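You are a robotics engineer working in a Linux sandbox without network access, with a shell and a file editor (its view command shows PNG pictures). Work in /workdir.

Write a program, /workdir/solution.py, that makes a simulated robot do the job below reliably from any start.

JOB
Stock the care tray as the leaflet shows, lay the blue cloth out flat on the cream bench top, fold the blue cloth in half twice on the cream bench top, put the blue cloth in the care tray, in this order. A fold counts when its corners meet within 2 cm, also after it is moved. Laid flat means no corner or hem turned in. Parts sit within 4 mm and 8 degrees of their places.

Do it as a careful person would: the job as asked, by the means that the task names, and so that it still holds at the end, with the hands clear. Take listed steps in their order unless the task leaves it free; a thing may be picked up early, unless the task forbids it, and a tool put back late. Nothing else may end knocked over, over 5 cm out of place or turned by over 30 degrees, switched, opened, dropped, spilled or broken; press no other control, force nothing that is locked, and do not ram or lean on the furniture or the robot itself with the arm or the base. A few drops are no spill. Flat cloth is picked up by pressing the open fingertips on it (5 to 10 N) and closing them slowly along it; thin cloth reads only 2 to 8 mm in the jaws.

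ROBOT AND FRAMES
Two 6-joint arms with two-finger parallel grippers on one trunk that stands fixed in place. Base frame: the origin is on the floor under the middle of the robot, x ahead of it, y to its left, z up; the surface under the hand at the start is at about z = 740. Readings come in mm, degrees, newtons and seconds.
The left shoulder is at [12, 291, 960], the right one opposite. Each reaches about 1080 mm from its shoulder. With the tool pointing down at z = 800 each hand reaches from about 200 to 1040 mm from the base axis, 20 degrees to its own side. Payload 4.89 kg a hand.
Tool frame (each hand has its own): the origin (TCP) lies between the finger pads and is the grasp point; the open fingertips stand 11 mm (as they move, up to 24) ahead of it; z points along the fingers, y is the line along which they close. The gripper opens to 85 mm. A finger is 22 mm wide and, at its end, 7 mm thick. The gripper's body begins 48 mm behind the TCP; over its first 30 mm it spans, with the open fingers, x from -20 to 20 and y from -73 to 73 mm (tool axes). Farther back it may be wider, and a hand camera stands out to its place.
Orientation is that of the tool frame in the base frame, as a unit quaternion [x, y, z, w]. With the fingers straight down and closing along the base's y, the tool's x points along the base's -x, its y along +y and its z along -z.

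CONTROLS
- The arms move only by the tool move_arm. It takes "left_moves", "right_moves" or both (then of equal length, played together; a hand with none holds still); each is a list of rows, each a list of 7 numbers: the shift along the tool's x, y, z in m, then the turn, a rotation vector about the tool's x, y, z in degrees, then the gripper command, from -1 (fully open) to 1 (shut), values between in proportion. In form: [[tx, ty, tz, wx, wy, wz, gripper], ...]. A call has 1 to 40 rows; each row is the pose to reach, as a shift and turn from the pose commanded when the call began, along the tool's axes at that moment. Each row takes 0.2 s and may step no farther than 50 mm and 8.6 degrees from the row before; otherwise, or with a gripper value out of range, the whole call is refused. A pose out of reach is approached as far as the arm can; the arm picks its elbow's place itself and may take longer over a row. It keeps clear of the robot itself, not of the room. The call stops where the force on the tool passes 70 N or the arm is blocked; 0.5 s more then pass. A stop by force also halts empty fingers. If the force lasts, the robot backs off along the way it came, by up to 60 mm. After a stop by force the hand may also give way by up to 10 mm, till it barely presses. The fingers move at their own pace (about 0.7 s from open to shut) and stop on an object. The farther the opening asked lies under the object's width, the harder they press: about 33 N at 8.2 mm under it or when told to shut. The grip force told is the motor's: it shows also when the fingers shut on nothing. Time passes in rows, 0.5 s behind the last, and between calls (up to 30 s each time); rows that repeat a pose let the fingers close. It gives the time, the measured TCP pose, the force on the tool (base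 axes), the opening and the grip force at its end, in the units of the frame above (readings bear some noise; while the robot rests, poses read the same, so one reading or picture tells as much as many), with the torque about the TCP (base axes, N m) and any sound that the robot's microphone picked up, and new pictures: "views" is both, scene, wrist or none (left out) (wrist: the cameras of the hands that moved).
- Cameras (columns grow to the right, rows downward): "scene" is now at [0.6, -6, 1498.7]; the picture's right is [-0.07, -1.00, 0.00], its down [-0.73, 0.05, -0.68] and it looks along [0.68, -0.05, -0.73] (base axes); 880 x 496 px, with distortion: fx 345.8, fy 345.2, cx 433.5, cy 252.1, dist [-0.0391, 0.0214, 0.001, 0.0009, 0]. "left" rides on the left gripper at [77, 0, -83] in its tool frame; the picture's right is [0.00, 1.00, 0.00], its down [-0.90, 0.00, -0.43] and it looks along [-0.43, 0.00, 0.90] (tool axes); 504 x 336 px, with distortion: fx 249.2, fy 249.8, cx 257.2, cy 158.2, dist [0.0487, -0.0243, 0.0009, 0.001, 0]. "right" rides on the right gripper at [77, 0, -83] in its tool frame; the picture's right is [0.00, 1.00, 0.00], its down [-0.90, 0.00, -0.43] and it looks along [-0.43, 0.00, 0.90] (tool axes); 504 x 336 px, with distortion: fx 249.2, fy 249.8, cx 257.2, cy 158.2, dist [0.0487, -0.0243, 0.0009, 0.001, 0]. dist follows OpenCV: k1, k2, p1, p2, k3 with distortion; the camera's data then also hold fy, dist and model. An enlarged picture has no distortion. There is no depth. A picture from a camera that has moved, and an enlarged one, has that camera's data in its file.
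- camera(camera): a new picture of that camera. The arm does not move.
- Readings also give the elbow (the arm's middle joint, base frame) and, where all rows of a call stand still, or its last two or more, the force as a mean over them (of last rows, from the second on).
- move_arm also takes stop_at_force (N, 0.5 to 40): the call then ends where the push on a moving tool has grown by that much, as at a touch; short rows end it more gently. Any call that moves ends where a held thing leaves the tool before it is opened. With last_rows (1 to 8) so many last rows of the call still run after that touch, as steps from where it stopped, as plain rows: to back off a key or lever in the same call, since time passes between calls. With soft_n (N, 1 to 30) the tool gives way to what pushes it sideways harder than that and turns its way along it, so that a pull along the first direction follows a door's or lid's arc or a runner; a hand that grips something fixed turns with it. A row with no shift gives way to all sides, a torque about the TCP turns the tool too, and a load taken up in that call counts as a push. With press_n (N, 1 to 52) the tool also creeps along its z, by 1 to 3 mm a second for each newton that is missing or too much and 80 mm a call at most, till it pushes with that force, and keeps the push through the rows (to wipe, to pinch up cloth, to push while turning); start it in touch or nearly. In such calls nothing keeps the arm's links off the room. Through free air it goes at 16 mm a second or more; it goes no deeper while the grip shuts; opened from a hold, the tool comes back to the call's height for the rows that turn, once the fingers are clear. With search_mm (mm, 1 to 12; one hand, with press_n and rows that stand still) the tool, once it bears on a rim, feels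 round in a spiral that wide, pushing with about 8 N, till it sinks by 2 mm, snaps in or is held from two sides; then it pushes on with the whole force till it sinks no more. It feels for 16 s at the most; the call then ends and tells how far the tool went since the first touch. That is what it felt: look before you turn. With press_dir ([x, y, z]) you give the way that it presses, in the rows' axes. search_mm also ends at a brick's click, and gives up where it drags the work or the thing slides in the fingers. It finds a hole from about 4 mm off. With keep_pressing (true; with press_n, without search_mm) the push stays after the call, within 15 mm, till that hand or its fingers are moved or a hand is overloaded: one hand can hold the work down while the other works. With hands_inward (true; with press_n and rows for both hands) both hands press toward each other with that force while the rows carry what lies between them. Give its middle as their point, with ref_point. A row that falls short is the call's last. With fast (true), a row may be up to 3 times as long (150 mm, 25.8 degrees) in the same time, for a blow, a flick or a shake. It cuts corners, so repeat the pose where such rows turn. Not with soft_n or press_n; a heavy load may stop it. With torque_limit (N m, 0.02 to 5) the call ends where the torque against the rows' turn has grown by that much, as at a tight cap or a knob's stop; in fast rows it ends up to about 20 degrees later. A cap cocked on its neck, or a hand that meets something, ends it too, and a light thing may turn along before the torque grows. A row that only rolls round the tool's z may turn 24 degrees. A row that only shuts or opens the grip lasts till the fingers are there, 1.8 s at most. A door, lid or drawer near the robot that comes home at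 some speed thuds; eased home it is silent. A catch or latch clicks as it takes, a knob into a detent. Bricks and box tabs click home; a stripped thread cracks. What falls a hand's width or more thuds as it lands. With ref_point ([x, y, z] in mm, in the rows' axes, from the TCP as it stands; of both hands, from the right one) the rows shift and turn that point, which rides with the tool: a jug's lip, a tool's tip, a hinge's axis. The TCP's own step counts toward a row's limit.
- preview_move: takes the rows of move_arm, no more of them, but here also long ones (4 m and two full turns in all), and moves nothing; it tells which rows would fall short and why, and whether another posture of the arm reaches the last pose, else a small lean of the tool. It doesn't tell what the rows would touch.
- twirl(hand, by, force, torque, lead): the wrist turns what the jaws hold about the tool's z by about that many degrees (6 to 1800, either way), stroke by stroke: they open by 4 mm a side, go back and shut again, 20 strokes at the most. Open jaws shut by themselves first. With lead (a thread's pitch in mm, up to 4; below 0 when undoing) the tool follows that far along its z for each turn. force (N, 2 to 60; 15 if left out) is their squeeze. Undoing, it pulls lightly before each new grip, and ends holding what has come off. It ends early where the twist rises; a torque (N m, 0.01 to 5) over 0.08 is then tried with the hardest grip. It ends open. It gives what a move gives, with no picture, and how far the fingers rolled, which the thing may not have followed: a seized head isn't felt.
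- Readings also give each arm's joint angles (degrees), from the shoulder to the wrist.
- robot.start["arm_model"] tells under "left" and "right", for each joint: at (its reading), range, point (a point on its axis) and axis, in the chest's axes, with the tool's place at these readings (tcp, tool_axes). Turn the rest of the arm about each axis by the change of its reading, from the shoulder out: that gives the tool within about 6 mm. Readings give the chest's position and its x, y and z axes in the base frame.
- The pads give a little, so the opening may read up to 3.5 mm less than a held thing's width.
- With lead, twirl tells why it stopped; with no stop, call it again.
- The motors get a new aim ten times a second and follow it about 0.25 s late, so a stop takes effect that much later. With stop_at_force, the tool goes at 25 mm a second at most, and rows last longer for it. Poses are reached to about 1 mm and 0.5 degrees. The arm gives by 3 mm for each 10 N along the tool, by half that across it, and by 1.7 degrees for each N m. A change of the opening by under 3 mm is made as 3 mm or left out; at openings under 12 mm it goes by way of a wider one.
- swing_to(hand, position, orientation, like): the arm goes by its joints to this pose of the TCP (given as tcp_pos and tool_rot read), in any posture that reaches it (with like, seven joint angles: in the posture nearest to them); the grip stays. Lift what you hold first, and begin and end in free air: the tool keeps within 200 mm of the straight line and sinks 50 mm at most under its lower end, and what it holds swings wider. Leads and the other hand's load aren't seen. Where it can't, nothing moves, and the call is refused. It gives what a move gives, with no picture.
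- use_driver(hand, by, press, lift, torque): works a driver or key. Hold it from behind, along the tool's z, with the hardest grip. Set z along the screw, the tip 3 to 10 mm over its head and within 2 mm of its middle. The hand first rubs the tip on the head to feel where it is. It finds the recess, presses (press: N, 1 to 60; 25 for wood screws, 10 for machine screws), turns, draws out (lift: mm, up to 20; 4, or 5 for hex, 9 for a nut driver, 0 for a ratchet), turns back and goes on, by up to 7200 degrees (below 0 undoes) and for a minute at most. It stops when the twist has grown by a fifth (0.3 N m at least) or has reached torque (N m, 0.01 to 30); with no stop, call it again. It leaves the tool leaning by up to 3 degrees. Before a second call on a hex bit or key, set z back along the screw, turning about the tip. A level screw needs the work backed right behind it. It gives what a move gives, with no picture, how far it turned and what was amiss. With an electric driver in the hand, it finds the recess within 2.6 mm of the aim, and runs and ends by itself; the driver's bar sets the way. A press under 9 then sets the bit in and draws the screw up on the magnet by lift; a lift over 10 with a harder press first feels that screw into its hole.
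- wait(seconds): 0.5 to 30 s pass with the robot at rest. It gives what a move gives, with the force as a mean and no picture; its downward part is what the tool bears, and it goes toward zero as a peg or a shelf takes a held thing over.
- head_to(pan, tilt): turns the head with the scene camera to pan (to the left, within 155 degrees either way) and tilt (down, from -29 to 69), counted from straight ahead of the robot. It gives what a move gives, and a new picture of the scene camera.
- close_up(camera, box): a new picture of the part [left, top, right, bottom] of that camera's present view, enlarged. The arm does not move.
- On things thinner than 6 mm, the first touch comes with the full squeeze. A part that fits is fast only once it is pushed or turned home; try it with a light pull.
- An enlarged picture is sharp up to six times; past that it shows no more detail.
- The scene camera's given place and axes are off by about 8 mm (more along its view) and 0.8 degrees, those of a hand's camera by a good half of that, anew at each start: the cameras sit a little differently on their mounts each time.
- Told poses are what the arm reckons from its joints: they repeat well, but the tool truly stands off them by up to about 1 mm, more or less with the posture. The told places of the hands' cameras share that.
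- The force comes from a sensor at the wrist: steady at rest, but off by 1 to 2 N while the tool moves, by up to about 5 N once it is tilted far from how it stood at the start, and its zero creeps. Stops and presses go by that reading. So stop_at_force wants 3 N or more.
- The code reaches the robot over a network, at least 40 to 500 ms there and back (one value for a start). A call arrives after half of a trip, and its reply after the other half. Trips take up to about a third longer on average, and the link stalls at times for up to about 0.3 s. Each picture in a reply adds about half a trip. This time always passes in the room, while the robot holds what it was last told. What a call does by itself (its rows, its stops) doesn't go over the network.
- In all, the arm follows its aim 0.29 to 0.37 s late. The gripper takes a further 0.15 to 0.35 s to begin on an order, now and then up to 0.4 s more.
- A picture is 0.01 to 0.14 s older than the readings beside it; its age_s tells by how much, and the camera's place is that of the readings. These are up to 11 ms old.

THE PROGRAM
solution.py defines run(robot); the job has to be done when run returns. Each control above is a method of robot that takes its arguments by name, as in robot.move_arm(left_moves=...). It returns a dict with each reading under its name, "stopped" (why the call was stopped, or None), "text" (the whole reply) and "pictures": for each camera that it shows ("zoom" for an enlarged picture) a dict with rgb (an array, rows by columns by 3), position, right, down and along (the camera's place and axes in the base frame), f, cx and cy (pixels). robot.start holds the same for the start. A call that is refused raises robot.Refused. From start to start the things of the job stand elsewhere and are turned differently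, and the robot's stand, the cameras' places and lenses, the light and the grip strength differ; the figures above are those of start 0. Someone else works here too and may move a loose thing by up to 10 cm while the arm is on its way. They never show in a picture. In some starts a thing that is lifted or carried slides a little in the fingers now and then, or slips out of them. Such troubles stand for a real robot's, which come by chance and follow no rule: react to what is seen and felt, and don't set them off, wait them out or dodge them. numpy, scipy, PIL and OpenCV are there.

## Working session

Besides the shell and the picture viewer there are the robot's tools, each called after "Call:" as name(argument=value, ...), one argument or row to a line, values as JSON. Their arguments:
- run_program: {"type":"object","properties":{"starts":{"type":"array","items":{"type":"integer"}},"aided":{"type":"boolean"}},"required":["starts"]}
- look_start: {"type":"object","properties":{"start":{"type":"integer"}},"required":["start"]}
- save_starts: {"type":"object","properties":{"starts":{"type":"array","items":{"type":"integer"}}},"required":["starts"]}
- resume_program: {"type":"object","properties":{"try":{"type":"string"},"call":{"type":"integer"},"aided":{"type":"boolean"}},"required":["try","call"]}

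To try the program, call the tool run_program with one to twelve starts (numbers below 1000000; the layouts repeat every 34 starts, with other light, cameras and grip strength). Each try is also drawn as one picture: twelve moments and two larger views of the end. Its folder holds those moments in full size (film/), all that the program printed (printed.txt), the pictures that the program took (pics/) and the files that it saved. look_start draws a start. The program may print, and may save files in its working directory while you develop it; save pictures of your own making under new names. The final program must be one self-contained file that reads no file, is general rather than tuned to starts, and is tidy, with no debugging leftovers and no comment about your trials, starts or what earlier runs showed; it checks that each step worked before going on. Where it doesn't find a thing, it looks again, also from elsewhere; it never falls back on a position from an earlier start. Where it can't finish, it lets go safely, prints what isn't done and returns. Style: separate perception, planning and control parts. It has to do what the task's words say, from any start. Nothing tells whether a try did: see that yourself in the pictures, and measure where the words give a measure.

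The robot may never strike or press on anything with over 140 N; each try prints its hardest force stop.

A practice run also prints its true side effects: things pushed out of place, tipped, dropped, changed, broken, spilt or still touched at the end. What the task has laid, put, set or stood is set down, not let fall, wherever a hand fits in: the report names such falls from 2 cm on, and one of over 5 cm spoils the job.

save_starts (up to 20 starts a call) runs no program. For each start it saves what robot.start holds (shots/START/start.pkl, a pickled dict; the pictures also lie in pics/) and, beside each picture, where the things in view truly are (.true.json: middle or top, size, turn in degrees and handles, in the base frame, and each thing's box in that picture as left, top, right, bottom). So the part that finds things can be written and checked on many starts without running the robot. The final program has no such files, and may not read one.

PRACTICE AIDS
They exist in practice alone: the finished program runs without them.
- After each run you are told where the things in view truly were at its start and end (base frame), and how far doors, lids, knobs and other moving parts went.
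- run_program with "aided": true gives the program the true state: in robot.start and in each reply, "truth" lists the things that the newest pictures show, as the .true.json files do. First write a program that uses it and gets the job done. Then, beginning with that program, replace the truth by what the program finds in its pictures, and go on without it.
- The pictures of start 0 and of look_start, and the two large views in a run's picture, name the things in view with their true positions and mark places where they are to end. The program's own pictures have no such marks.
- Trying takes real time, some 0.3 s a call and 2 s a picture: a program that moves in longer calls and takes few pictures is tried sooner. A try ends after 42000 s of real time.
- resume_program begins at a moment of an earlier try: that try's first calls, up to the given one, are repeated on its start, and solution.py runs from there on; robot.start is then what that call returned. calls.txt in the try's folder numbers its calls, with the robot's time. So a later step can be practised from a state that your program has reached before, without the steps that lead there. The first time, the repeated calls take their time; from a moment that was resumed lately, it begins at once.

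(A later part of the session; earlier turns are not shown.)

```bash
cd /workdir && cat src/f_cloth.py src/i_cloth_plans.py
```

```text
def blueness(view, reference, points):
    """About 1 where the view shows the cloth's colour at the points, about 0 elsewhere, NaN out of sight."""
    shade = shades(view.colours(points), reference)
    return np.minimum((shade[..., 2] - shade[..., 1]) / 0.76, shade[..., 2] / 0.3)


def largest_part(mask):
    labels, count = ndimage.label(mask)
    return labels == 1 + np.argmax(np.bincount(labels.ravel())[1:]) if count else mask


def spot_cloth(view, reference, bench):
    """Points of the bench top that the cloth covers in a view from afar."""
    corners = [bench.point(u, v) for u in (-20, BENCH_DEPTH) for v in (-BENCH_WIDTH / 2, BENCH_WIDTH / 2)]
    plan = Plan(np.min(corners, 0), np.max(corners, 0), BENCH_Z + 10, 5.0)
    blue = (np.nan_to_num(blueness(view, reference, plan.points)) > 0.55) & (bench.inset(plan.points) > 0)
    points = plan.points[largest_part(ndimage.binary_opening(blue))]
    return points if len(points) > 150 else None


# A place to pinch, with the bearing from there into the cloth.
Pinch = namedtuple("Pinch", "point inward")
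# A point of the outline: its index there, its angle, and how much it is like a corner that lies flat (0 to 1).
Tip = namedtuple("Tip", "point inward index angle squareness")


class Outline:
    """The cloth as seen from above: points 1 mm apart, running anticlockwise."""

    def __init__(self, plan, blue):
        mask = ndimage.binary_fill_holes(largest_part(ndimage.binary_opening(np.nan_to_num(blue) > 0.5)))
        self.area = float(mask.sum()) * plan.step ** 2
        self.whole = self.area > 4000 and not (ndimage.binary_dilation(mask, iterations=5) & np.isnan(blue)).any()
        if self.area > 500:
            self.centre = plan.points[mask].mean(0)
            border = max(cv2.findContours(mask.astype(np.uint8), cv2.RETR_EXTERNAL, cv2.CHAIN_APPROX_NONE)[0], key=len)
            points = plan.place(ndimage.gaussian_filter1d(border[:, 0, ::-1].astype(float), 1.0, axis=0, mode="wrap"))
            if np.cross(points - self.centre, np.roll(points, -1, 0) - self.centre)[:, 2].sum() < 0:
                points = points[::-1]
            runs = np.cumsum(np.linalg.norm(points - np.roll(points, 1, 0), axis=1))
            self.points = np.column_stack([np.interp(np.arange(runs[-1]), runs, each, period=runs[-1]) for each in points.T])
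            self.tips = self._tips()

    def run(self, first, count):
        return self.points[(first + np.arange(min(count, 0), max(count, 0))) % len(self.points)]

    def _tips(self):
        ahead, behind = (np.roll(self.points, shift, 0) - self.points for shift in (-25, 25))
        angles = np.degrees(np.arctan2(np.cross(ahead, behind)[:, 2], (ahead * behind).sum(1))) % 360
        tips = []
        for index in np.flatnonzero((angles == ndimage.minimum_filter1d(angles, 41, mode="wrap")) & (angles < 148)):
            point = self.points[index]
            legs = [self.run(index + 8 * way, 70 * way) for way in (1, -1)]
            lines = [fit_line(leg) for leg in legs]
            ways = [way * np.sign(way @ (middle - point)) for middle, way in lines]
            angle = (bearing(ways[1]) - bearing(ways[0])) % 360
            bent = max(abs(np.cross(np.vstack([leg, point]) - middle, way)[:, 2]).max()
                       for leg, (middle, way) in zip(legs, lines))
            squareness = math.exp(-0.5 * ((angle - 90) / 12) ** 2 - 0.5 * (bent / 5) ** 2)
            tips.append(Tip(point, bearing(ahead[index]) + angles[index] / 2, int(index), float(angles[index]), squareness))
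        return tips

    def edge(self, index):
        """Any point of the outline, as a tip."""
        points = self.run(index - 15, 31)
        return Tip(points[15], bearing(points[-1] - points[0]) + 90, index % len(self.points), 180.0, 0.0)

    def bulge(self, first, last):
        """How far the outline strays from the straight line, on its way from one tip to another."""
        points = self.run(first.index, (last.index - first.index) % len(self.points))
        return float(abs(np.cross(points - first.point, unit(last.point - first.point))[:, 2]).max())

    def quadrangle(self):
        """The corners of the four lines that fit the outline, anticlockwise, and the outline's distances from them."""
        box = cv2.boxPoints(cv2.minAreaRect(self.points[:, :2].astype(np.float32)))
        corners = sorted((at(corner, self.centre[2]) for corner in box), key=lambda corner: bearing(corner - self.centre))
        for _ in range(3):
            sides = np.array([side_distance(self.points, corners[i], corners[(i + 1) % 4]) for i in range(4)])
            lines = []
            for i in range(4):
                own = self.points[sides.argmin(0) == i]
                lines.append(fit_line(own, 3.0) if len(own) > 10 else (corners[i], unit(corners[(i + 1) % 4] - corners[i])))
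            corners = [meeting(lines[i - 1], lines[i]) for i in range(4)]
        return np.array(corners), np.min([side_distance(self.points, corners[i - 1], corners[i]) for i in range(4)], 0)

    def nearest(self, point):
        return self.points[np.argmin(np.linalg.norm(self.points - point, axis=1))]

    def corners(self):
        """The four outermost points toward the quadrangle's corners, anticlockwise, on the bench top."""
        return np.array([at(self.points[np.argmax(self.points @ unit(corner - self.centre))], BENCH_Z)
                         for corner in self.quadrangle()[0]])

    def bluntness(self, corner):
        """How much is missing of the tip at a corner: the gap to where the hems beside it meet."""
        index = int(np.argmin(np.linalg.norm(self.points - corner, axis=1)))
        tip = meeting(*(fit_line(self.run(index + 24 * way, 40 * way)) for way in (1, -1)))
        return float(np.min(np.linalg.norm(self.points - tip, axis=1))) * np.sign((tip - corner) @ (corner - self.centre))

    def is_open(self):
        """Whether it shows four corners, so that smoothing can do the rest."""
        corners = self.corners()
        return (self.area > 0.82 * CLOTH_SIDE ** 2 and min(side_lengths(corners)) > 0.8 * CLOTH_SIDE
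                and max(map(self.bluntness, corners)) < 20)

    def is_flat(self, leeway=0.0):
        """Whether it is the whole square, with no corner or hem turned in."""
        corners = self.corners()
        return (self.area > (CLOTH_SIDE - 1.5 - leeway) ** 2 and min(side_lengths(corners)) > CLOTH_SIDE - 5 - 2 * leeway
                and abs(apart(*corners[::2]) - apart(*corners[1::2])) < 14 + 6 * leeway and max(map(self.bluntness, corners)) < 8)

    def agrees(self, views, references):
        """Whether the views show the cloth just inside this outline and none just outside it."""
        points = self.points[::5]
        outward = np.cross(np.roll(points, -2, 0) - np.roll(points, 2, 0), UP)
        outward *= 9 / np.linalg.norm(outward, axis=1, keepdims=True)
        wrong, seen = 0, 0
        for view, reference in zip(views, references):
            shown = view.shows(points - outward) & view.shows(points + outward)
            bare = likeness(shades(view.colours(points - outward), reference), "bench") > 0.1
            wrong += (shown & (bare | (blueness(view, reference, points + outward) > 0.7))).sum()
            seen += shown.sum()
        note("agrees", wrong, seen)
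        return wrong <= 0.3 * seen


def corners_from(outline, side):
    """The outline's corners, beginning with those of the side that faces a bearing."""
    corners = outline.corners()
    facings = [bearing(last - first) - 90 for first, last in zip(corners, np.roll(corners, -1, 0))]
    return np.roll(corners, -np.argmin(abs(wrap(np.array(facings) - side))), 0)


def side_lengths(corners):
    return [apart(first, last) for first, last in zip(corners, np.roll(corners, -1, 0))]


def fit_line(points, tolerance=None):
    """A point of the best line and its direction; with a tolerance, points farther off count less."""
    weights = np.ones(len(points))
    for _ in range(4 if tolerance else 1):
        middle = weights @ points / weights.sum()
        way = np.linalg.svd((points - middle) * np.sqrt(weights)[:, None], full_matrices=False)[2][0]
        weights = 1 / (1 + (np.cross(points - middle, way)[:, 2] / (tolerance or 1)) ** 2) ** 2
    return middle, way


def meeting(first, second):
    return first[0] + first[1] * cross(second[0] - first[0], second[1])[2] / (cross(first[1], second[1])[2] or 1e-6)


def side_distance(points, first, last):
    share = np.clip((points - first) @ (last - first) / max(norm(last - first) ** 2, 1e-6), 0, 1)
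    return np.linalg.norm(points - first - share[:, None] * (last - first), axis=1)


def see_cloth(views, references, near, bench, z=BENCH_Z + 2):
    """The cloth's outline from views that may each show a part of it; the first view that shows a place counts."""
    plan = Plan.around(near, 380, z, 1.0)
    blue = np.full(plan.points.shape[:2], np.nan)
    for view, reference in zip(views, references):
        seen = blueness(view, reference, plan.points)
        seen[~(view.shows(plan.points))] = np.nan
        blue = np.where(np.isnan(blue), seen, blue)
    blue[bench.inset(plan.points) < -40] = 0
    return Outline(plan, blue)


def corner_drift(view, reference, corner, outward):
    """How far a corner of the cloth, which points toward a bearing, has moved. Nothing if it is not in plain sight."""
    plan = Plan.around(corner, 28, BENCH_Z + 2, 0.5)
    points = plan.points[largest_part(ndimage.binary_opening(np.nan_to_num(blueness(view, reference, plan.points)) > 0.5, iterations=3))]
    if len(points) > 200:
        tip = points[np.argmax(points @ heading(outward))]
        if apart(tip, corner) < 22 and view.shows(ring(tip, 5, 8)[0]).all():
            return at(tip - corner)
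    return np.zeros(3)


PINCH_OPENING = 44.0
HALF = CLOTH_SIDE / 2
UPRIGHT = (0, 8, -8, 16, -16, 24, -24, 32, -32)

# How cloth is moved. profile: its way down, as how far before the end and how high the fingertips are;
# twists: by how much a hand's yaw may differ from the best one; pitches: those that a hand may take.
Style = namedtuple("Style", "profile opening twists pitches")
TRAIL = Style(((440, 395), (390, 350), (35, 22)), 48.0, (0, 30, -30, 60, -60, 90), UPRIGHT)
SPREAD = Style(((345, 275), (275, 215), (30, 21)), PINCH_OPENING, (0, 20, -20, 45, -45, 70, -70), UPRIGHT)


def fingertips_at(point, axes, opening=0.0):
    """The pose whose fingertips are over the point, with their lowest edge at its height."""
    lead, lean = fingertip_lead(opening), axes[2, 0]
    middle = (lead - 4) * axes[:, 2] - 4 * np.clip(lean * 10, -1, 1) * axes[:, 0]
    lowest = 11 * abs(lean) + (opening / 2 + 7) * abs(axes[2, 1]) - lead * axes[2, 2]
    return Pose(at(point - middle, point[2] + lowest), axes)


def pinch_pose(arm, world, point, yaw, opening=PINCH_OPENING, pitches=UPRIGHT):
    """Both fingertips level at the point, with the first of the pitches that the arm allows. None if none does."""
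    for pitch in pitches:
        pose = fingertips_at(point, tool_axes(yaw, pitch), opening)
        if (min(arm.slack(pose), arm.slack(Pose(pose.p + UP * 50, pose.R))) > 8
                and world.clearance(arm.spheres(pose, opening)) > 4):
            return pose
    return None


def air_pose(arm, point, axes, most=44):
    """The fingertips at the point, with these axes or leaning farther outward."""
    for lean in range(0, most + 1, 4):
        pose = fingertips_at(point, leaned(axes, bearing(point - arm.base), lean) if lean else axes)
        if arm.slack(pose) > 8:
            return pose
    return None


def lean_of(pose):
    return math.degrees(math.acos(min(1.0, -pose.R[2, 2])))


def things_margin(world, points):
    return np.minimum(world.tray.footprint_distance(points), world.distance(points + UP * 15))


def clear_way(arms, world, stations):
    """Whether the hands can go through their stations in step."""
    def clear(poses):
        spheres = [arms[hand].spheres(pose, 20.0) for hand, pose in zip(stations, poses)]
        return ((len(spheres) == 1 or gap_between(*spheres) > 8) and min(map(world.clearance, spheres)) > 3
                and min(arms[hand].slack(pose) for hand, pose in zip(stations, poses)) > 1)

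    def between(hand):
        return (pose for leg in zip(stations[hand], stations[hand][1:]) for pose in arms[hand].between(*leg, 5)[:-1])

    return (all(map(all, stations.values())) and all(map(clear, zip(*stations.values())))
            and all(map(clear, zip(*map(between, stations)))))


def laying(arms, world, holds, ends, toward, profile):
    """Stations that lift held cloth and lay it down, moving toward a bearing. None if there is no way.

    holds: the hands' present poses; ends: the last places of their fingertips, with their axes there."""
    stations, back, top = {}, heading(toward + 180), profile[0][1]
    starts = {hand: at(end.p + back * profile[0][0], BENCH_Z + top) for hand, end in ends.items()}
    route = np.mean([np.linspace(holds[hand].p, starts[hand], 5) for hand in ends], 0)
    crossing = world.tray.footprint_distance(route).min() < 10
    for hand, end in ends.items():
        arm, now = arms[hand], holds[hand]
        if crossing:
            rise = [air_pose(arm, at(now.p, BENCH_Z + top + 110), now.R),
                    air_pose(arm, at(now.p + 2 * starts[hand], 3 * (BENCH_Z + top + 110)) / 3, end.R)]
        else:
            rise = [air_pose(arm, at((2 * now.p + starts[hand]) / 3, max(now.p[2], BENCH_Z + 0.75 * top)), now.R)]
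        down = [air_pose(arm, end.p + back * before + UP * height, end.R) for before, height in profile]
        stations[hand] = [now] + rise + down + [fingertips_at(end.p + UP * 2, end.R)]
    return stations if clear_way(arms, world, stations) else None


def strain(arm, pose):
    return lean_of(pose) + 0.03 * abs(wrap(yaw_of(pose.R) - arm.facing(pose)))


def hand_ways(arm, world, pinch, end, style):
    """Costs, pinching poses and ends for one hand, the best first; it may face into the cloth or away from it."""
    ways = []
    for twist, turn in itertools.product(style.twists, (0, 180)):
        hold = pinch_pose(arm, world, pinch.point, pinch.inward + twist + turn, style.opening, style.pitches)
        for slip in style.twists if hold else ():
            last = pinch_pose(arm, world, end.point, end.inward + twist + turn + slip, style.opening, style.pitches)
            if last:
                cost = strain(arm, hold) + strain(arm, last) + 0.6 * (abs(twist) + abs(slip)) + 0.02 * turn
                ways.append((cost, hold, Pose(end.point, last.R)))
                break
    return sorted(ways, key=lambda way: way[0])[:4]


def plan_lay(arms, world, pinches, ends, toward, style):
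    """The best way to pinch the cloth and lay it down: its cost and the hands' stations, or None."""
    ways = itertools.product(*(hand_ways(arms[hand], world, pinches[hand], ends[hand], style) for hand in pinches))
    for chosen in sorted(ways, key=lambda chosen: sum(way[0] for way in chosen)):
        costs, holds, lasts = (dict(zip(pinches, each)) for each in zip(*chosen))
        stations = laying(arms, world, holds, lasts, toward, style.profile)
        if stations:
            return sum(costs.values()), stations
    return None


def free_margin(world, points):
    """How far the points are from the bench's edges and from all things on it."""
    return np.minimum(world.bench.inset(points), things_margin(world, points))


def stretch_for(arm, points, yaw):
    """A cost that grows where the arm has to lean to pinch at the points with this yaw."""
    reach = (points - arm.base) * (1, 1, 0)
    distance = np.linalg.norm(reach, axis=-1)
    return 0.02 * distance + 0.3 * np.maximum(distance - 870, 0) / np.maximum(abs(reach @ heading(yaw)) / distance, 0.2)


def hem_ends(site, way, span=CLOTH_SIDE - 24, shift=0.0):
    """Where the hands end when they lay the cloth on the site moving along its u (way 1) or against it (-1)."""
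    return {hand: Pinch(site.point(way * (HALF - 12), side * span / 2 + shift), site.yaw + bearing((-way, -side)))
            for hand, side in (("left", 1), ("right", -1))}


def plan_site(arms, world):
    """Where to spread the cloth: a square whose left side the left hand reaches, and its right side the right one."""
    centres = Plan.around(world.tray.centre, 560, BENCH_Z, 12.0).points.reshape(-1, 3)
    centres = centres[free_margin(world, centres) > HALF]
    border = np.array([(u, v, 0) for u in (-1, -0.5, 0, 0.5, 1) for v in (-1, -0.5, 0, 0.5, 1) if max(abs(u), abs(v)) == 1])
    run_up = np.array([(u, v, 0) for u in (-1.3, 1.3) for v in (-1, 0, 1)])
    options = []
    for yaw in world.bench.yaw + np.arange(-60, 61, 7.5):
        axes = Placed((0, 0, 0), yaw).axes * HALF
        margin = np.minimum(free_margin(world, centres[:, None] + border @ axes).min(1),
                            things_margin(world, centres[:, None] + run_up @ axes).min(1) + 15)
        cost = 1.2 * np.maximum(55 - margin, 0) + 0.05 * abs(yaw) + sum(
            stretch_for(arms[hand], centres + np.array([way, side, 0]) @ axes, yaw + bearing((way, side)))
            for hand, side in (("left", 1), ("right", -1)) for way in (1, -1))
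        options += [(cost[i], Placed(centres[i], yaw)) for i in np.flatnonzero(margin > 12)]
    for _, site in sorted(options, key=lambda option: option[0])[:120]:
        if all(plan_lay(arms, world, hem_ends(site, way), hem_ends(site, way), site.yaw + 90 - 90 * way,
                        SPREAD._replace(twists=(0,))) for way in (1, -1)):
            return site
    return None


def trail_lines(arms, world, site):
    """Ends and bearings for trailing the cloth so that one hand gets at its tip and the other at its sides."""
    ends = Plan.around(site.centre, 300, BENCH_Z, 20.0).points.reshape(-1, 3)
    shape = np.array([(0, 0, 0), (-270, -90, 0), (-270, 90, 0), (-400, 0, 0), (-140, -50, 0), (-140, 50, 0)])
    options = []
    for toward in site.yaw + np.r_[-150:-29:15, 30:151:15]:
        points = ends[:, None] + shape @ Placed((0, 0, 0), toward).axes
        margin = free_margin(world, points).min(1)
        hand = "right" if wrap(toward - site.yaw) < 0 else "left"
        cost = (1.2 * np.maximum(55 - margin, 0) + stretch_for(arms[hand], ends, toward)
                + stretch_for(arms[OTHER[hand]], points[:, 1], toward + 70)
                + stretch_for(arms[OTHER[hand]], points[:, 2], toward - 70) + 0.1 * abs(abs(wrap(toward - site.yaw)) - 90)
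                + 0.03 * np.linalg.norm(points[:, 4:].mean(1) - site.centre, axis=1))
        best = np.argmin(np.where(margin > 10, cost, 1e6))
        if margin[best] > 10:
            options.append((cost[best], ends[best], toward))
    return [option[1:] for option in sorted(options, key=lambda option: option[0])]


def bite(tip, depth=17.0):
    return Pinch(at(tip.point, BENCH_Z) + heading(tip.inward) * depth, tip.inward)


def plan_trail(arms, world, lines, pinch):
    """Stations for one hand that pinches the cloth and trails it out, or None."""
    for end, toward in lines[:6]:
        plans = [plan_lay(arms, world, {hand: pinch}, {hand: Pinch(end, toward + 180)}, toward, TRAIL) for hand in HANDS]
        if any(plans):
            return min(filter(None, plans), key=lambda plan: plan[0])[1]
    return None


def plan_trail_on(arms, world, lines, hand, now):
    """Stations for a hand that holds the cloth already, or None."""
    for (end, toward), twist in itertools.product(lines, (0, 45, -45, 90, -90, 180)):
        last = pinch_pose(arms[hand], world, end, yaw_of(now.R) + twist)
        stations = last and laying(arms, world, {hand: now}, {hand: Pose(end, last.R)}, toward, TRAIL.profile)
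        if stations:
            return stations
    return None


def plan_spread(arms, world, site, outline, tips):
    """Stations for both hands that take the cloth by two tips and lay it on the site, the same face up. Or None."""
    plans = []
    for left, right in (tips, tips[::-1]):
        across = left.point - right.point
        way = 1 if cross(across, outline.centre - right.point)[2] > 0 else -1
        pinches = {"left": bite(left), "right": bite(right)}
        ends = hem_ends(site, way, min(apart(pinches["left"].point, pinches["right"].point) - 6, CLOTH_SIDE))
        turn = abs(wrap(bearing(across) - site.yaw - 90))
        plan = turn < 125 and plan_lay(arms, world, pinches, ends, site.yaw + 90 - 90 * way, SPREAD)
        if plan:
            plans.append((plan[0] + 0.1 * turn, plan[1]))
    return min(plans, key=lambda plan: plan[0])[1] if plans else None


# A place where the cloth was let go, and the belief that it is a corner.
Mark = namedtuple("Mark", "point belief")


def corner_beliefs(outline, marks):
    """For each tip, how likely it is a corner of the cloth, and whether the cloth was last held there."""
    beliefs = [max(np.interp(tip.angle, (70, 100, 112, 125, 148), (0.85, 0.7, 0.4, 0.15, 0.03)), tip.squareness)
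               for tip in outline.tips]
    stale = [False] * len(beliefs)
    for mark in marks:
        distances = [apart(tip.point, mark.point) for tip in outline.tips]
        held, farthest = np.argmin(distances), np.argmax(distances)
        if distances[held] < 50:
            beliefs[held], stale[held] = max(mark.belief, outline.tips[held].squareness), True
        if len(marks) == 1:
            beliefs[farthest] = max(beliefs[farthest], 0.9)
            beliefs[held] = 0.95 if distances[farthest] > 340 else min(beliefs[held], 0.3)
    return beliefs, stale


def choose_tips(outline, marks, missed, restart, rng):
    """What to take the cloth by next, the best first: two tips or one, each with the belief that it is a corner.

    missed: places where a pinch got nothing; restart: whether to let it hang from one tip in any case."""
    tips, (beliefs, stale) = list(outline.tips), corner_beliefs(outline, marks)
    heaped = outline.area < 0.3 * CLOTH_SIDE ** 2
    choices = [(0.1 * belief + 0.0002 * apart(tip.point, outline.centre) - 0.05 * stale[i], (i,))
               for i, (tip, belief) in enumerate(zip(tips, beliefs))]
    for i, j in () if heaped or restart else itertools.combinations(range(len(tips)), 2):
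        span = apart(tips[i].point, tips[j].point)
        bulge = min(outline.bulge(tips[i], tips[j]), outline.bulge(tips[j], tips[i]))
        low, high = sorted((beliefs[i], beliefs[j]))
        hem = np.interp(span, (200, 270, 300, 320), (0.3, 1, 1, 0)) * np.interp(bulge, (12, 40), (1, 0.5))
        hem *= 0.7 + 0.3 * min(tips[i].squareness, tips[j].squareness)
        rough = np.interp(span, (170, 250, 340, 370), (0, 1, 1, 0)) * np.interp(bulge, (15, 60), (1, 0.8))
        choices.append((high * (low * hem + 0.25 * (1 - low) * rough) * (0.3 if stale[i] and stale[j] else 1), (i, j)))
    if len(marks) == 1 and any(stale):
        head = stale.index(True)
        tail = max(tips, key=lambda tip: apart(tip.point, tips[head].point))
        # Hems near the tail of a trailed cloth lie beyond its side corners, which a pinch would crease.
        for tip in (outline.edge(tail.index + way * 80) for way in (1, -1)) if beliefs[head] > 0.9 else ():
            choices.append((np.interp(apart(tip.point, tips[head].point), (280, 330), (0.26, 0.36)), (head, len(tips))))
            tips, beliefs = tips + [tip], beliefs + [0.02]
    ranked = sorted(choices, key=lambda choice: -choice[0] * rng.uniform(0.93, 1.07) * 0.3 ** sum(
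        apart(tips[i].point, place) < 30 for i in choice[1] for place in missed))
    return [[(tips[i], beliefs[i]) for i in chosen] for merit, chosen in ranked if merit > 0]


def square_on(first, last):
    """The two other corners of the flat cloth that lies to the left of the hem from first to last."""
    hem = Placed((first + last) / 2, bearing(last - first))
    return hem.point(HALF, CLOTH_SIDE), hem.point(-HALF, CLOTH_SIDE)


def sliding_ways(arm, world, points):
    """Costs and poses for shut fingertips that slide through the points."""
    ways, far = [], max(points, key=lambda point: apart(point, arm.base))
    for turn in (0, 30, -30, 60, -60):
        pose = pinch_pose(arm, world, far, bearing(far - arm.base) + turn, 0.0)
        if pose:
            ways.append((strain(arm, pose) + 0.05 * apart(far, arm.base), [fingertips_at(point, pose.R) for point in points]))
    return sorted(ways, key=lambda way: way[0])[:2]


def plan_smoothing(arms, world, corners, side, pull, skim):
    """Stations for two fingertips that draw the corners of one side out to a square and on by pull,
    and then skim outward over them. Or None."""
    pair = [corners[side], corners[(side + 1) % 4]]
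    goals = square_on(corners[(side + 2) % 4], corners[(side + 3) % 4])
    outward = bearing(goals[1] - goals[0]) - 90
    lines = []
    for corner, goal, way in zip(pair, goals, (-1, 1)):
        spot = corner - heading(outward + 45 * way) * 25
        end = spot + goal - corner + heading(outward) * pull + heading(outward + 90 * way)
        if free_margin(world, end + corner - spot) < 4:
            return None
        lines.append((spot, end, end + heading(outward + 45 * way) * skim))
    options = []
    for order in (lines, lines[::-1]):
        for left, right in itertools.product(*(sliding_ways(arms[hand], world, line) for hand, line in zip(HANDS, order))):
            options.append((left[0] + right[0], {"left": left[1], "right": right[1]}))
    return next((stations for _, stations in sorted(options, key=lambda option: option[0])
                 if clear_way(arms, world, stations)), None)


def unsmoothed(corners, done):
    """For each corner, whether it belongs to none of the sides that face the bearings done."""
    return [all(abs(wrap(bearing(corner - corners.mean(0)) - each)) > 90 for each in done) for corner in corners]


def smoothing_order(corners, first, done):
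    """The sides in the order in which to draw them. first: a place near the best one; done: bearings drawn so far."""
    def cost(side):
        a, b, c, d = rolled = np.roll(corners, -side, 0)
        slack = CLOTH_SIDE - min(apart(a, d), apart(b, c), 2 * apart(a, b) - CLOTH_SIDE)
        repeats = sum(abs(wrap(bearing(b - a) - 90 - each)) < 40 for each in done)
        return (25 * repeats - slack - 8 * sum(unsmoothed(rolled, done)[:2])
                - 25 * (first is not None and apart((a + b) / 2, first) < 80))

    return sorted(range(4), key=cost)
```

```bash
cd /workdir && cat src/m_control.py src/a_geometry.py src/b_things.py
```

```text
# ======================================================================================
# Control
# ======================================================================================

class Control:
    """The robot's arms, grippers and cameras."""

    def __init__(self, robot, world):
        self.robot, self.world, self.state = robot, world, dict(robot.start)
        self.arms = {hand: Arm(hand, robot.start) for hand in HANDS}
        self.asked = {hand: min(self.opening(hand), FULL_OPENING) for hand in HANDS}
        self.loads = dict.fromkeys(HANDS)
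        self.mounts = {camera: np.zeros(6) for camera in ("scene", *HANDS)}

    def call(self, control, **arguments):
        reply = getattr(self.robot, control)(**arguments)
        self.state.update(reply)
        return reply

    def pose(self, hand):
        return Pose(np.array(self.state[hand + "_tcp_pos"], float),
                    Rotation.from_quat(self.state[hand + "_tool_rot"]).as_matrix())

    def opening(self, hand):
        return float(self.state[hand + "_opening"])

    def force(self, hand):
        return np.array(self.state[hand + "_ft_force"], float)

    def carried(self, hand):
        load, pose = self.loads[hand], self.pose(hand)
        return Item(load.kind, pose.p + pose.R @ load.foot, pose.R @ load.axis)

    def spheres(self, hand):
        return self.arms[hand].spheres(self.pose(hand), self.opening(hand))

    def _rows(self, hand, poses, openings):
        """Rows count from the commanded pose, which lies off the measured one by what the arm gives."""
        now, force = self.pose(hand), self.force(hand)
        give = (now.R.T @ force) * (0.15, 0.15, 0.3) if norm(force) > 3 else np.zeros(3)
        return [[*((now.R.T @ (pose.p - now.p) + give) / 1000).tolist(), *rotation_vector(now.R.T @ pose.R).tolist(),
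                 1 - 2 * min(max(float(opening), 0.0), FULL_OPENING) / FULL_OPENING]
                for pose, opening in zip(poses, openings)]

    def play(self, paths, openings=None, **options):
        """Plays equally long lists of poses, by hand. Returns why the move stopped early, or None."""
        count = len(next(iter(paths.values())))
        openings = {hand: np.broadcast_to((openings or self.asked).get(hand, self.asked[hand]), count)
                    for hand in paths}
        for first in range(0, count, 40):
            part = slice(first, first + 40)
            reply = self.call("move_arm", **options, **{hand + "_moves": self._rows(hand, path[part], openings[hand][part])
                                                        for hand, path in paths.items()})
            self.asked.update({hand: float(openings[hand][part][-1]) for hand in paths})
            if reply["stopped"]:
                return reply["stopped"]
            if not options and any(norm(self.pose(hand).p - path[part][-1].p) > 12 for hand, path in paths.items()):
                return "fell short"
        return None

    def move(self, stations, pace=45.0, openings=None, **options):
        """Moves the hands in step along straight lines through their stations."""
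        paths = {hand: [self.pose(hand)] for hand in stations}
        for goals in zip(*stations.values()):
            count = max(self.arms[hand].steps_between(paths[hand][-1], goal, pace) for hand, goal in zip(stations, goals))
            for hand, goal in zip(stations, goals):
                paths[hand] += self.arms[hand].between(paths[hand][-1], goal, count)
        return self.play({hand: path[1:] for hand, path in paths.items()}, openings, **options)

    def lift(self, hands, height, pace=30.0):
        """Straight up, or as far as the arms reach."""
        goals = {}
        for hand in hands:
            now = self.pose(hand)
            poses = [Pose(now.p + UP * height * share, now.R) for share in (1.0, 0.75, 0.5, 0.25)]
            goals[hand] = [next((pose for pose in poses if self.arms[hand].slack(pose) > 2), now)]
        return self.move(goals, pace)

    def grip(self, hands, opening, **options):
        return self.play({hand: [self.pose(hand)] for hand in hands}, dict.fromkeys(hands, opening), **options)

    def route(self, hand, goal, opening=None, pace=45.0):
        width = max(self.opening(hand), opening or 0.0)
        return plan_route(self.arms[hand], self.world, self.pose(hand), goal, width, self.spheres(OTHER[hand]),
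                          self.loads[hand], pace)

    def travel(self, hand, goal, opening=None, pace=45.0):
        """Takes a hand to a pose in free air by a clear way. Returns why it did not get there, or None."""
        poses = self.route(hand, goal, opening, pace)
        if poses is None:
            return "no clear way"
        return self.play({hand: poses}, None if opening is None else {hand: opening})

    def rest(self, hands=HANDS):
        for hand in sorted(hands, key=lambda hand: -self.pose(hand).p[2]):
            goal, now = self.arms[hand].rest(), self.pose(hand)
            if norm(now.p - goal.p) > 10:
                self.travel(hand, goal)

    def _view(self, picture, camera):
        return View(picture, camera, self.mounts[camera]).hide(np.vstack([self.spheres(hand) for hand in HANDS]))

    def turn_head(self, target):
        sight = np.asarray(target, float) - self.robot.start["pictures"]["scene"]["position"]
        reply = self.call("head_to", pan=bearing(sight), tilt=math.degrees(math.atan2(-sight[2], apart(sight, (0, 0)))))
        return self._view(reply["pictures"]["scene"], "scene")

    def look(self, camera):
        return self._view(self.call("camera", camera=camera)["pictures"][camera], camera)

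    def enlarge(self, view, points, margin=0.0):
        """An enlarged picture of the part of the camera's present view that holds the points."""
        points = np.atleast_2d(points)
        pixels = view.project(points)
        pad = margin * view.focal[0] / max(((points - view.eye) @ view.axes[:, 2]).min(), 30.0)
        low = np.clip(pixels.min(0) - pad, 0, view.size - 24)
        high = np.clip(pixels.max(0) + pad, low + 24, view.size)
        reply = self.call("close_up", camera=view.camera, box=[int(value) for value in (*low, *high)])
        return self._view(reply["pictures"]["zoom"], view.camera)

    def look_closely(self, camera, points, margin):
        return self.enlarge(self.look(camera), points, margin)
"""Stock the care tray, spread the cloth, fold it twice and lay it in the tray.

Parts: geometry, knowledge of the things, perception, planning, control, steps of the job.
Lengths are in mm and angles in degrees, in the robot's base frame.
"""
import itertools
import math
from collections import namedtuple

import cv2
import numpy as np
from scipy import ndimage
from scipy.spatial.transform import Rotation


# ======================================================================================
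# Geometry
# ======================================================================================

UP = np.array([0.0, 0.0, 1.0])
HANDS = ("left", "right")
OTHER = {"left": "right", "right": "left"}
Pose = namedtuple("Pose", "p R")


class Trouble(Exception):
    """A step could not be done."""


def norm(v):
    return float(np.linalg.norm(v))


def unit(v):
    return np.asarray(v, float) / max(norm(v), 1e-9)


def at(p, z=0.0):
    """The point over p at height z."""
    return np.array([p[0], p[1], z], float)


def apart(p, q):
    """Distance as seen from above."""
    return math.hypot(p[0] - q[0], p[1] - q[1])


def heading(angle):
    return np.array([math.cos(math.radians(angle)), math.sin(math.radians(angle)), 0.0])


def bearing(v):
    return math.degrees(math.atan2(v[1], v[0]))


def wrap(angle):
    return (angle + 180.0) % 360.0 - 180.0


def cross(a, b):
    return np.array([a[1] * b[2] - a[2] * b[1], a[2] * b[0] - a[0] * b[2], a[0] * b[1] - a[1] * b[0]])


def rotation(vector):
    """Matrix of a rotation vector given in degrees."""
    return cv2.Rodrigues(np.radians(np.asarray(vector, float)))[0]


def rotation_vector(R):
    return Rotation.from_matrix(R).as_rotvec(degrees=True)


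def tool_axes(yaw, pitch=0.0):
    """Fingers down, the hand facing yaw with its camera behind; pitch swings the fingers toward yaw."""
    face, c, s = heading(yaw), math.cos(math.radians(pitch)), math.sin(math.radians(pitch))
    return np.column_stack([-c * face - s * UP, heading(yaw + 90), s * face - c * UP])


def leaned(R, toward, angle):
    """R with the fingers swung by angle toward a bearing."""
    return rotation(heading(toward - 90) * angle) @ R


def yaw_of(R):
    return bearing(R[:, 1]) - 90.0


def ring(centre, radius, count):
    """Points of a level circle and their outward directions."""
    angles = np.arange(count) * 2 * math.pi / count
    outward = np.column_stack([np.cos(angles), np.sin(angles), np.zeros(count)])
    return centre + radius * outward, outward


# ======================================================================================
# The things of the job
# ======================================================================================

# bands: (from height, to height, radius at the lower end, at the upper end, colour);
# hole: its place in the tray; hold: height of the grasp; label: heights of the label's white field.
Kind = namedtuple("Kind", "name radius height bands hole hold label")

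LEAFLET_ORDER = (
    Kind("worktop oil bottle", 20.0, 106.0,
         ((0, 77, 20, 20, "brown"), (77, 91, 20, 10, "brown"), (91, 106, 10.5, 10.5, "black")),
         (105.0, 78.0), 65.0, (30, 50)),
    Kind("wood soap bottle", 16.0, 98.0,
         ((0, 72, 16, 16, "green"), (72, 83, 16, 10, "green"), (83, 98, 10.5, 10.5, "white")),
         (105.0, 26.0), 58.0, (30, 51)),
    Kind("beeswax jar", 24.0, 52.0,
         ((0, 39, 23.5, 23.5, "gold"), (39, 52, 24, 24, "gold")), (105.0, -31.0), 51.0, (7, 23)),
    Kind("touch-up stick", 10.5, 70.0,
         ((0, 50, 10.5, 10.5, "red"), (50, 70, 10.5, 10.5, "red")), (79.0, -87.0), 60.0, None),
    Kind("touch-up pen", 7.0, 72.0,
         ((0, 52, 7, 7, "white"), (52, 72, 7, 7, "black")), (131.0, -87.0), 62.0, None),
)

LABEL_SPAN = 153
BENCH_Z = 740.0
BENCH_WIDTH, BENCH_DEPTH = 1300.0, 800.0


class Placed:
    """Something that stands on the bench: u runs along its yaw, v to the left of that."""

    def __init__(self, centre, yaw):
        self.centre, self.yaw = np.array(centre, float), float(yaw)
        self.axes = np.array([heading(yaw), heading(yaw + 90), UP])

    def point(self, u, v, height=0.0):
        return self.centre + np.array([u, v, height], float) @ self.axes

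    def local(self, points):
        return (np.asarray(points, float) - self.centre) @ self.axes.T

    def box_distance(self, points, low, high):
        """Distance from a box given in own axes; negative inside."""
        local = self.local(points)
        out = np.maximum(np.array(low) - local, local - np.array(high))
        return np.linalg.norm(np.maximum(out, 0), axis=-1) + np.minimum(out.max(-1), 0)


class Bench(Placed):
    """Placed by the middle of its front edge."""

    def inset(self, points):
        """How far the points lie inside the top's edges."""
        local = self.local(points)
        return np.minimum(np.minimum(local[..., 0], BENCH_DEPTH - local[..., 0]),
                          BENCH_WIDTH / 2 - abs(local[..., 1]))

    def distance(self, points):
        return self.box_distance(points, (0, -BENCH_WIDTH, -BENCH_Z), (BENCH_DEPTH, BENCH_WIDTH, 0))


class Leaflet(Placed):
    """Placed by the middle of its foot; it leans back toward its yaw."""
    WIDTH, LENGTH, LEAN = 420.0, 297.0, 27.0
    # Its pictures: across, up the sheet, half width, half height, and how brown they are.
    PICTURES = ((153, 190, 36, 16, 1.0), (51, 190, 36, 16, 0.5), (-51, 190, 36, 16, 0.5), (-153, 195, 48, 35, 0.55),
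                (153, 70, 48, 33, 0.5), (51, 72, 46, 30, 0.5), (-51, 70, 36, 16, 1.0), (-153, 64, 45, 33, 1.1))

    @classmethod
    def pattern(cls):
        """Points of the sheet and round it in own axes, and how brown each is."""
        across, up = np.mgrid[-250:251:12.5, -20:290:12.5].reshape(2, -1)
        brown = sum(shade * ((abs(across - v) <= width) & (abs(up - h) <= height))
                    for v, h, width, height, shade in cls.PICTURES)
        lean = math.radians(cls.LEAN)
        return np.column_stack([up * math.sin(lean), across, up * math.cos(lean)]), brown

    def distance(self, points):
        lean, local = math.radians(self.LEAN), self.local(points)
        before = local[..., 2] * math.sin(lean) - local[..., 0] * math.cos(lean)
        return np.maximum(before, self.box_distance(points, (0, -self.WIDTH / 2, -50), (200, self.WIDTH / 2, 275)))


class Tray(Placed):
    """u runs from the open compartment to the block with the holes."""
    HALF = (155.0, 112.0)
    WALL, RIM, BLOCK_TOP, FLOOR = 8.0, 40.0, 30.0, 6.0
    BLOCK_FROM, PLAY = 55.0, 1.0

    def hole(self, kind, height=BLOCK_TOP):
        return self.point(*kind.hole, height)

    def compartment(self):
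        return self.point((self.BLOCK_FROM - self.HALF[0] + self.WALL) / 2, 0, self.FLOOR)

    def footprint_distance(self, points):
        return self.box_distance(points, (-self.HALF[0], -self.HALF[1], -1e3), (*self.HALF, 1e3))

    def support(self, points):
        """Height over the bench of what lies under the points."""
        block = self.local(points)[..., 0] > self.BLOCK_FROM
        return np.where(self.footprint_distance(points) < 0, np.where(block, self.BLOCK_TOP, self.FLOOR), 0.0)

    def distance(self, points):
        (u, v), wall = self.HALF, self.WALL
        boxes = (((self.BLOCK_FROM, -v, -50), (u, v, self.BLOCK_TOP)), ((-u, -v, -50), (wall - u, v, self.RIM)),
                 ((-u, -v, -50), (self.BLOCK_FROM, wall - v, self.RIM)),
                 ((-u, v - wall, -50), (self.BLOCK_FROM, v, self.RIM)))
        return np.min([self.box_distance(points, *box) for box in boxes], 0)

    @classmethod
    def outline(cls, empty):
        """Points on the top edges in own axes, their outward directions, and which are rims of holes."""
        points, outward, rims = [], [], []
        for kind in empty:
            rim = ring(np.array([*kind.hole, cls.BLOCK_TOP]), kind.radius + cls.PLAY, 32)
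            points += list(rim[0])
            outward += list(rim[1])
            rims += [True] * 32
        (u, v), edges = cls.HALF, []
        for side in (-1, 1):
            for inset in (0, cls.WALL):
                edges.append(((25 - u, side * (v - inset), cls.RIM), (40, side * (v - inset), cls.RIM), (0, side, 0)))
            edges.append(((65, side * v, cls.BLOCK_TOP), (u - 10, side * v, cls.BLOCK_TOP), (0, side, 0)))
        edges += [((inset - u, 25 - v, cls.RIM), (inset - u, v - 25, cls.RIM), (-1, 0, 0)) for inset in (0, cls.WALL)]
        edges.append(((u, 10 - v, cls.BLOCK_TOP), (u, v - 10, cls.BLOCK_TOP), (1, 0, 0)))
        for first, last, direction in edges:
            points += list(np.linspace(first, last, 16))
            outward += [direction] * 16
            rims += [False] * 16
        return np.array(points), np.array(outward, float), np.array(rims)


CLOTH_SIDE = 290.0
```

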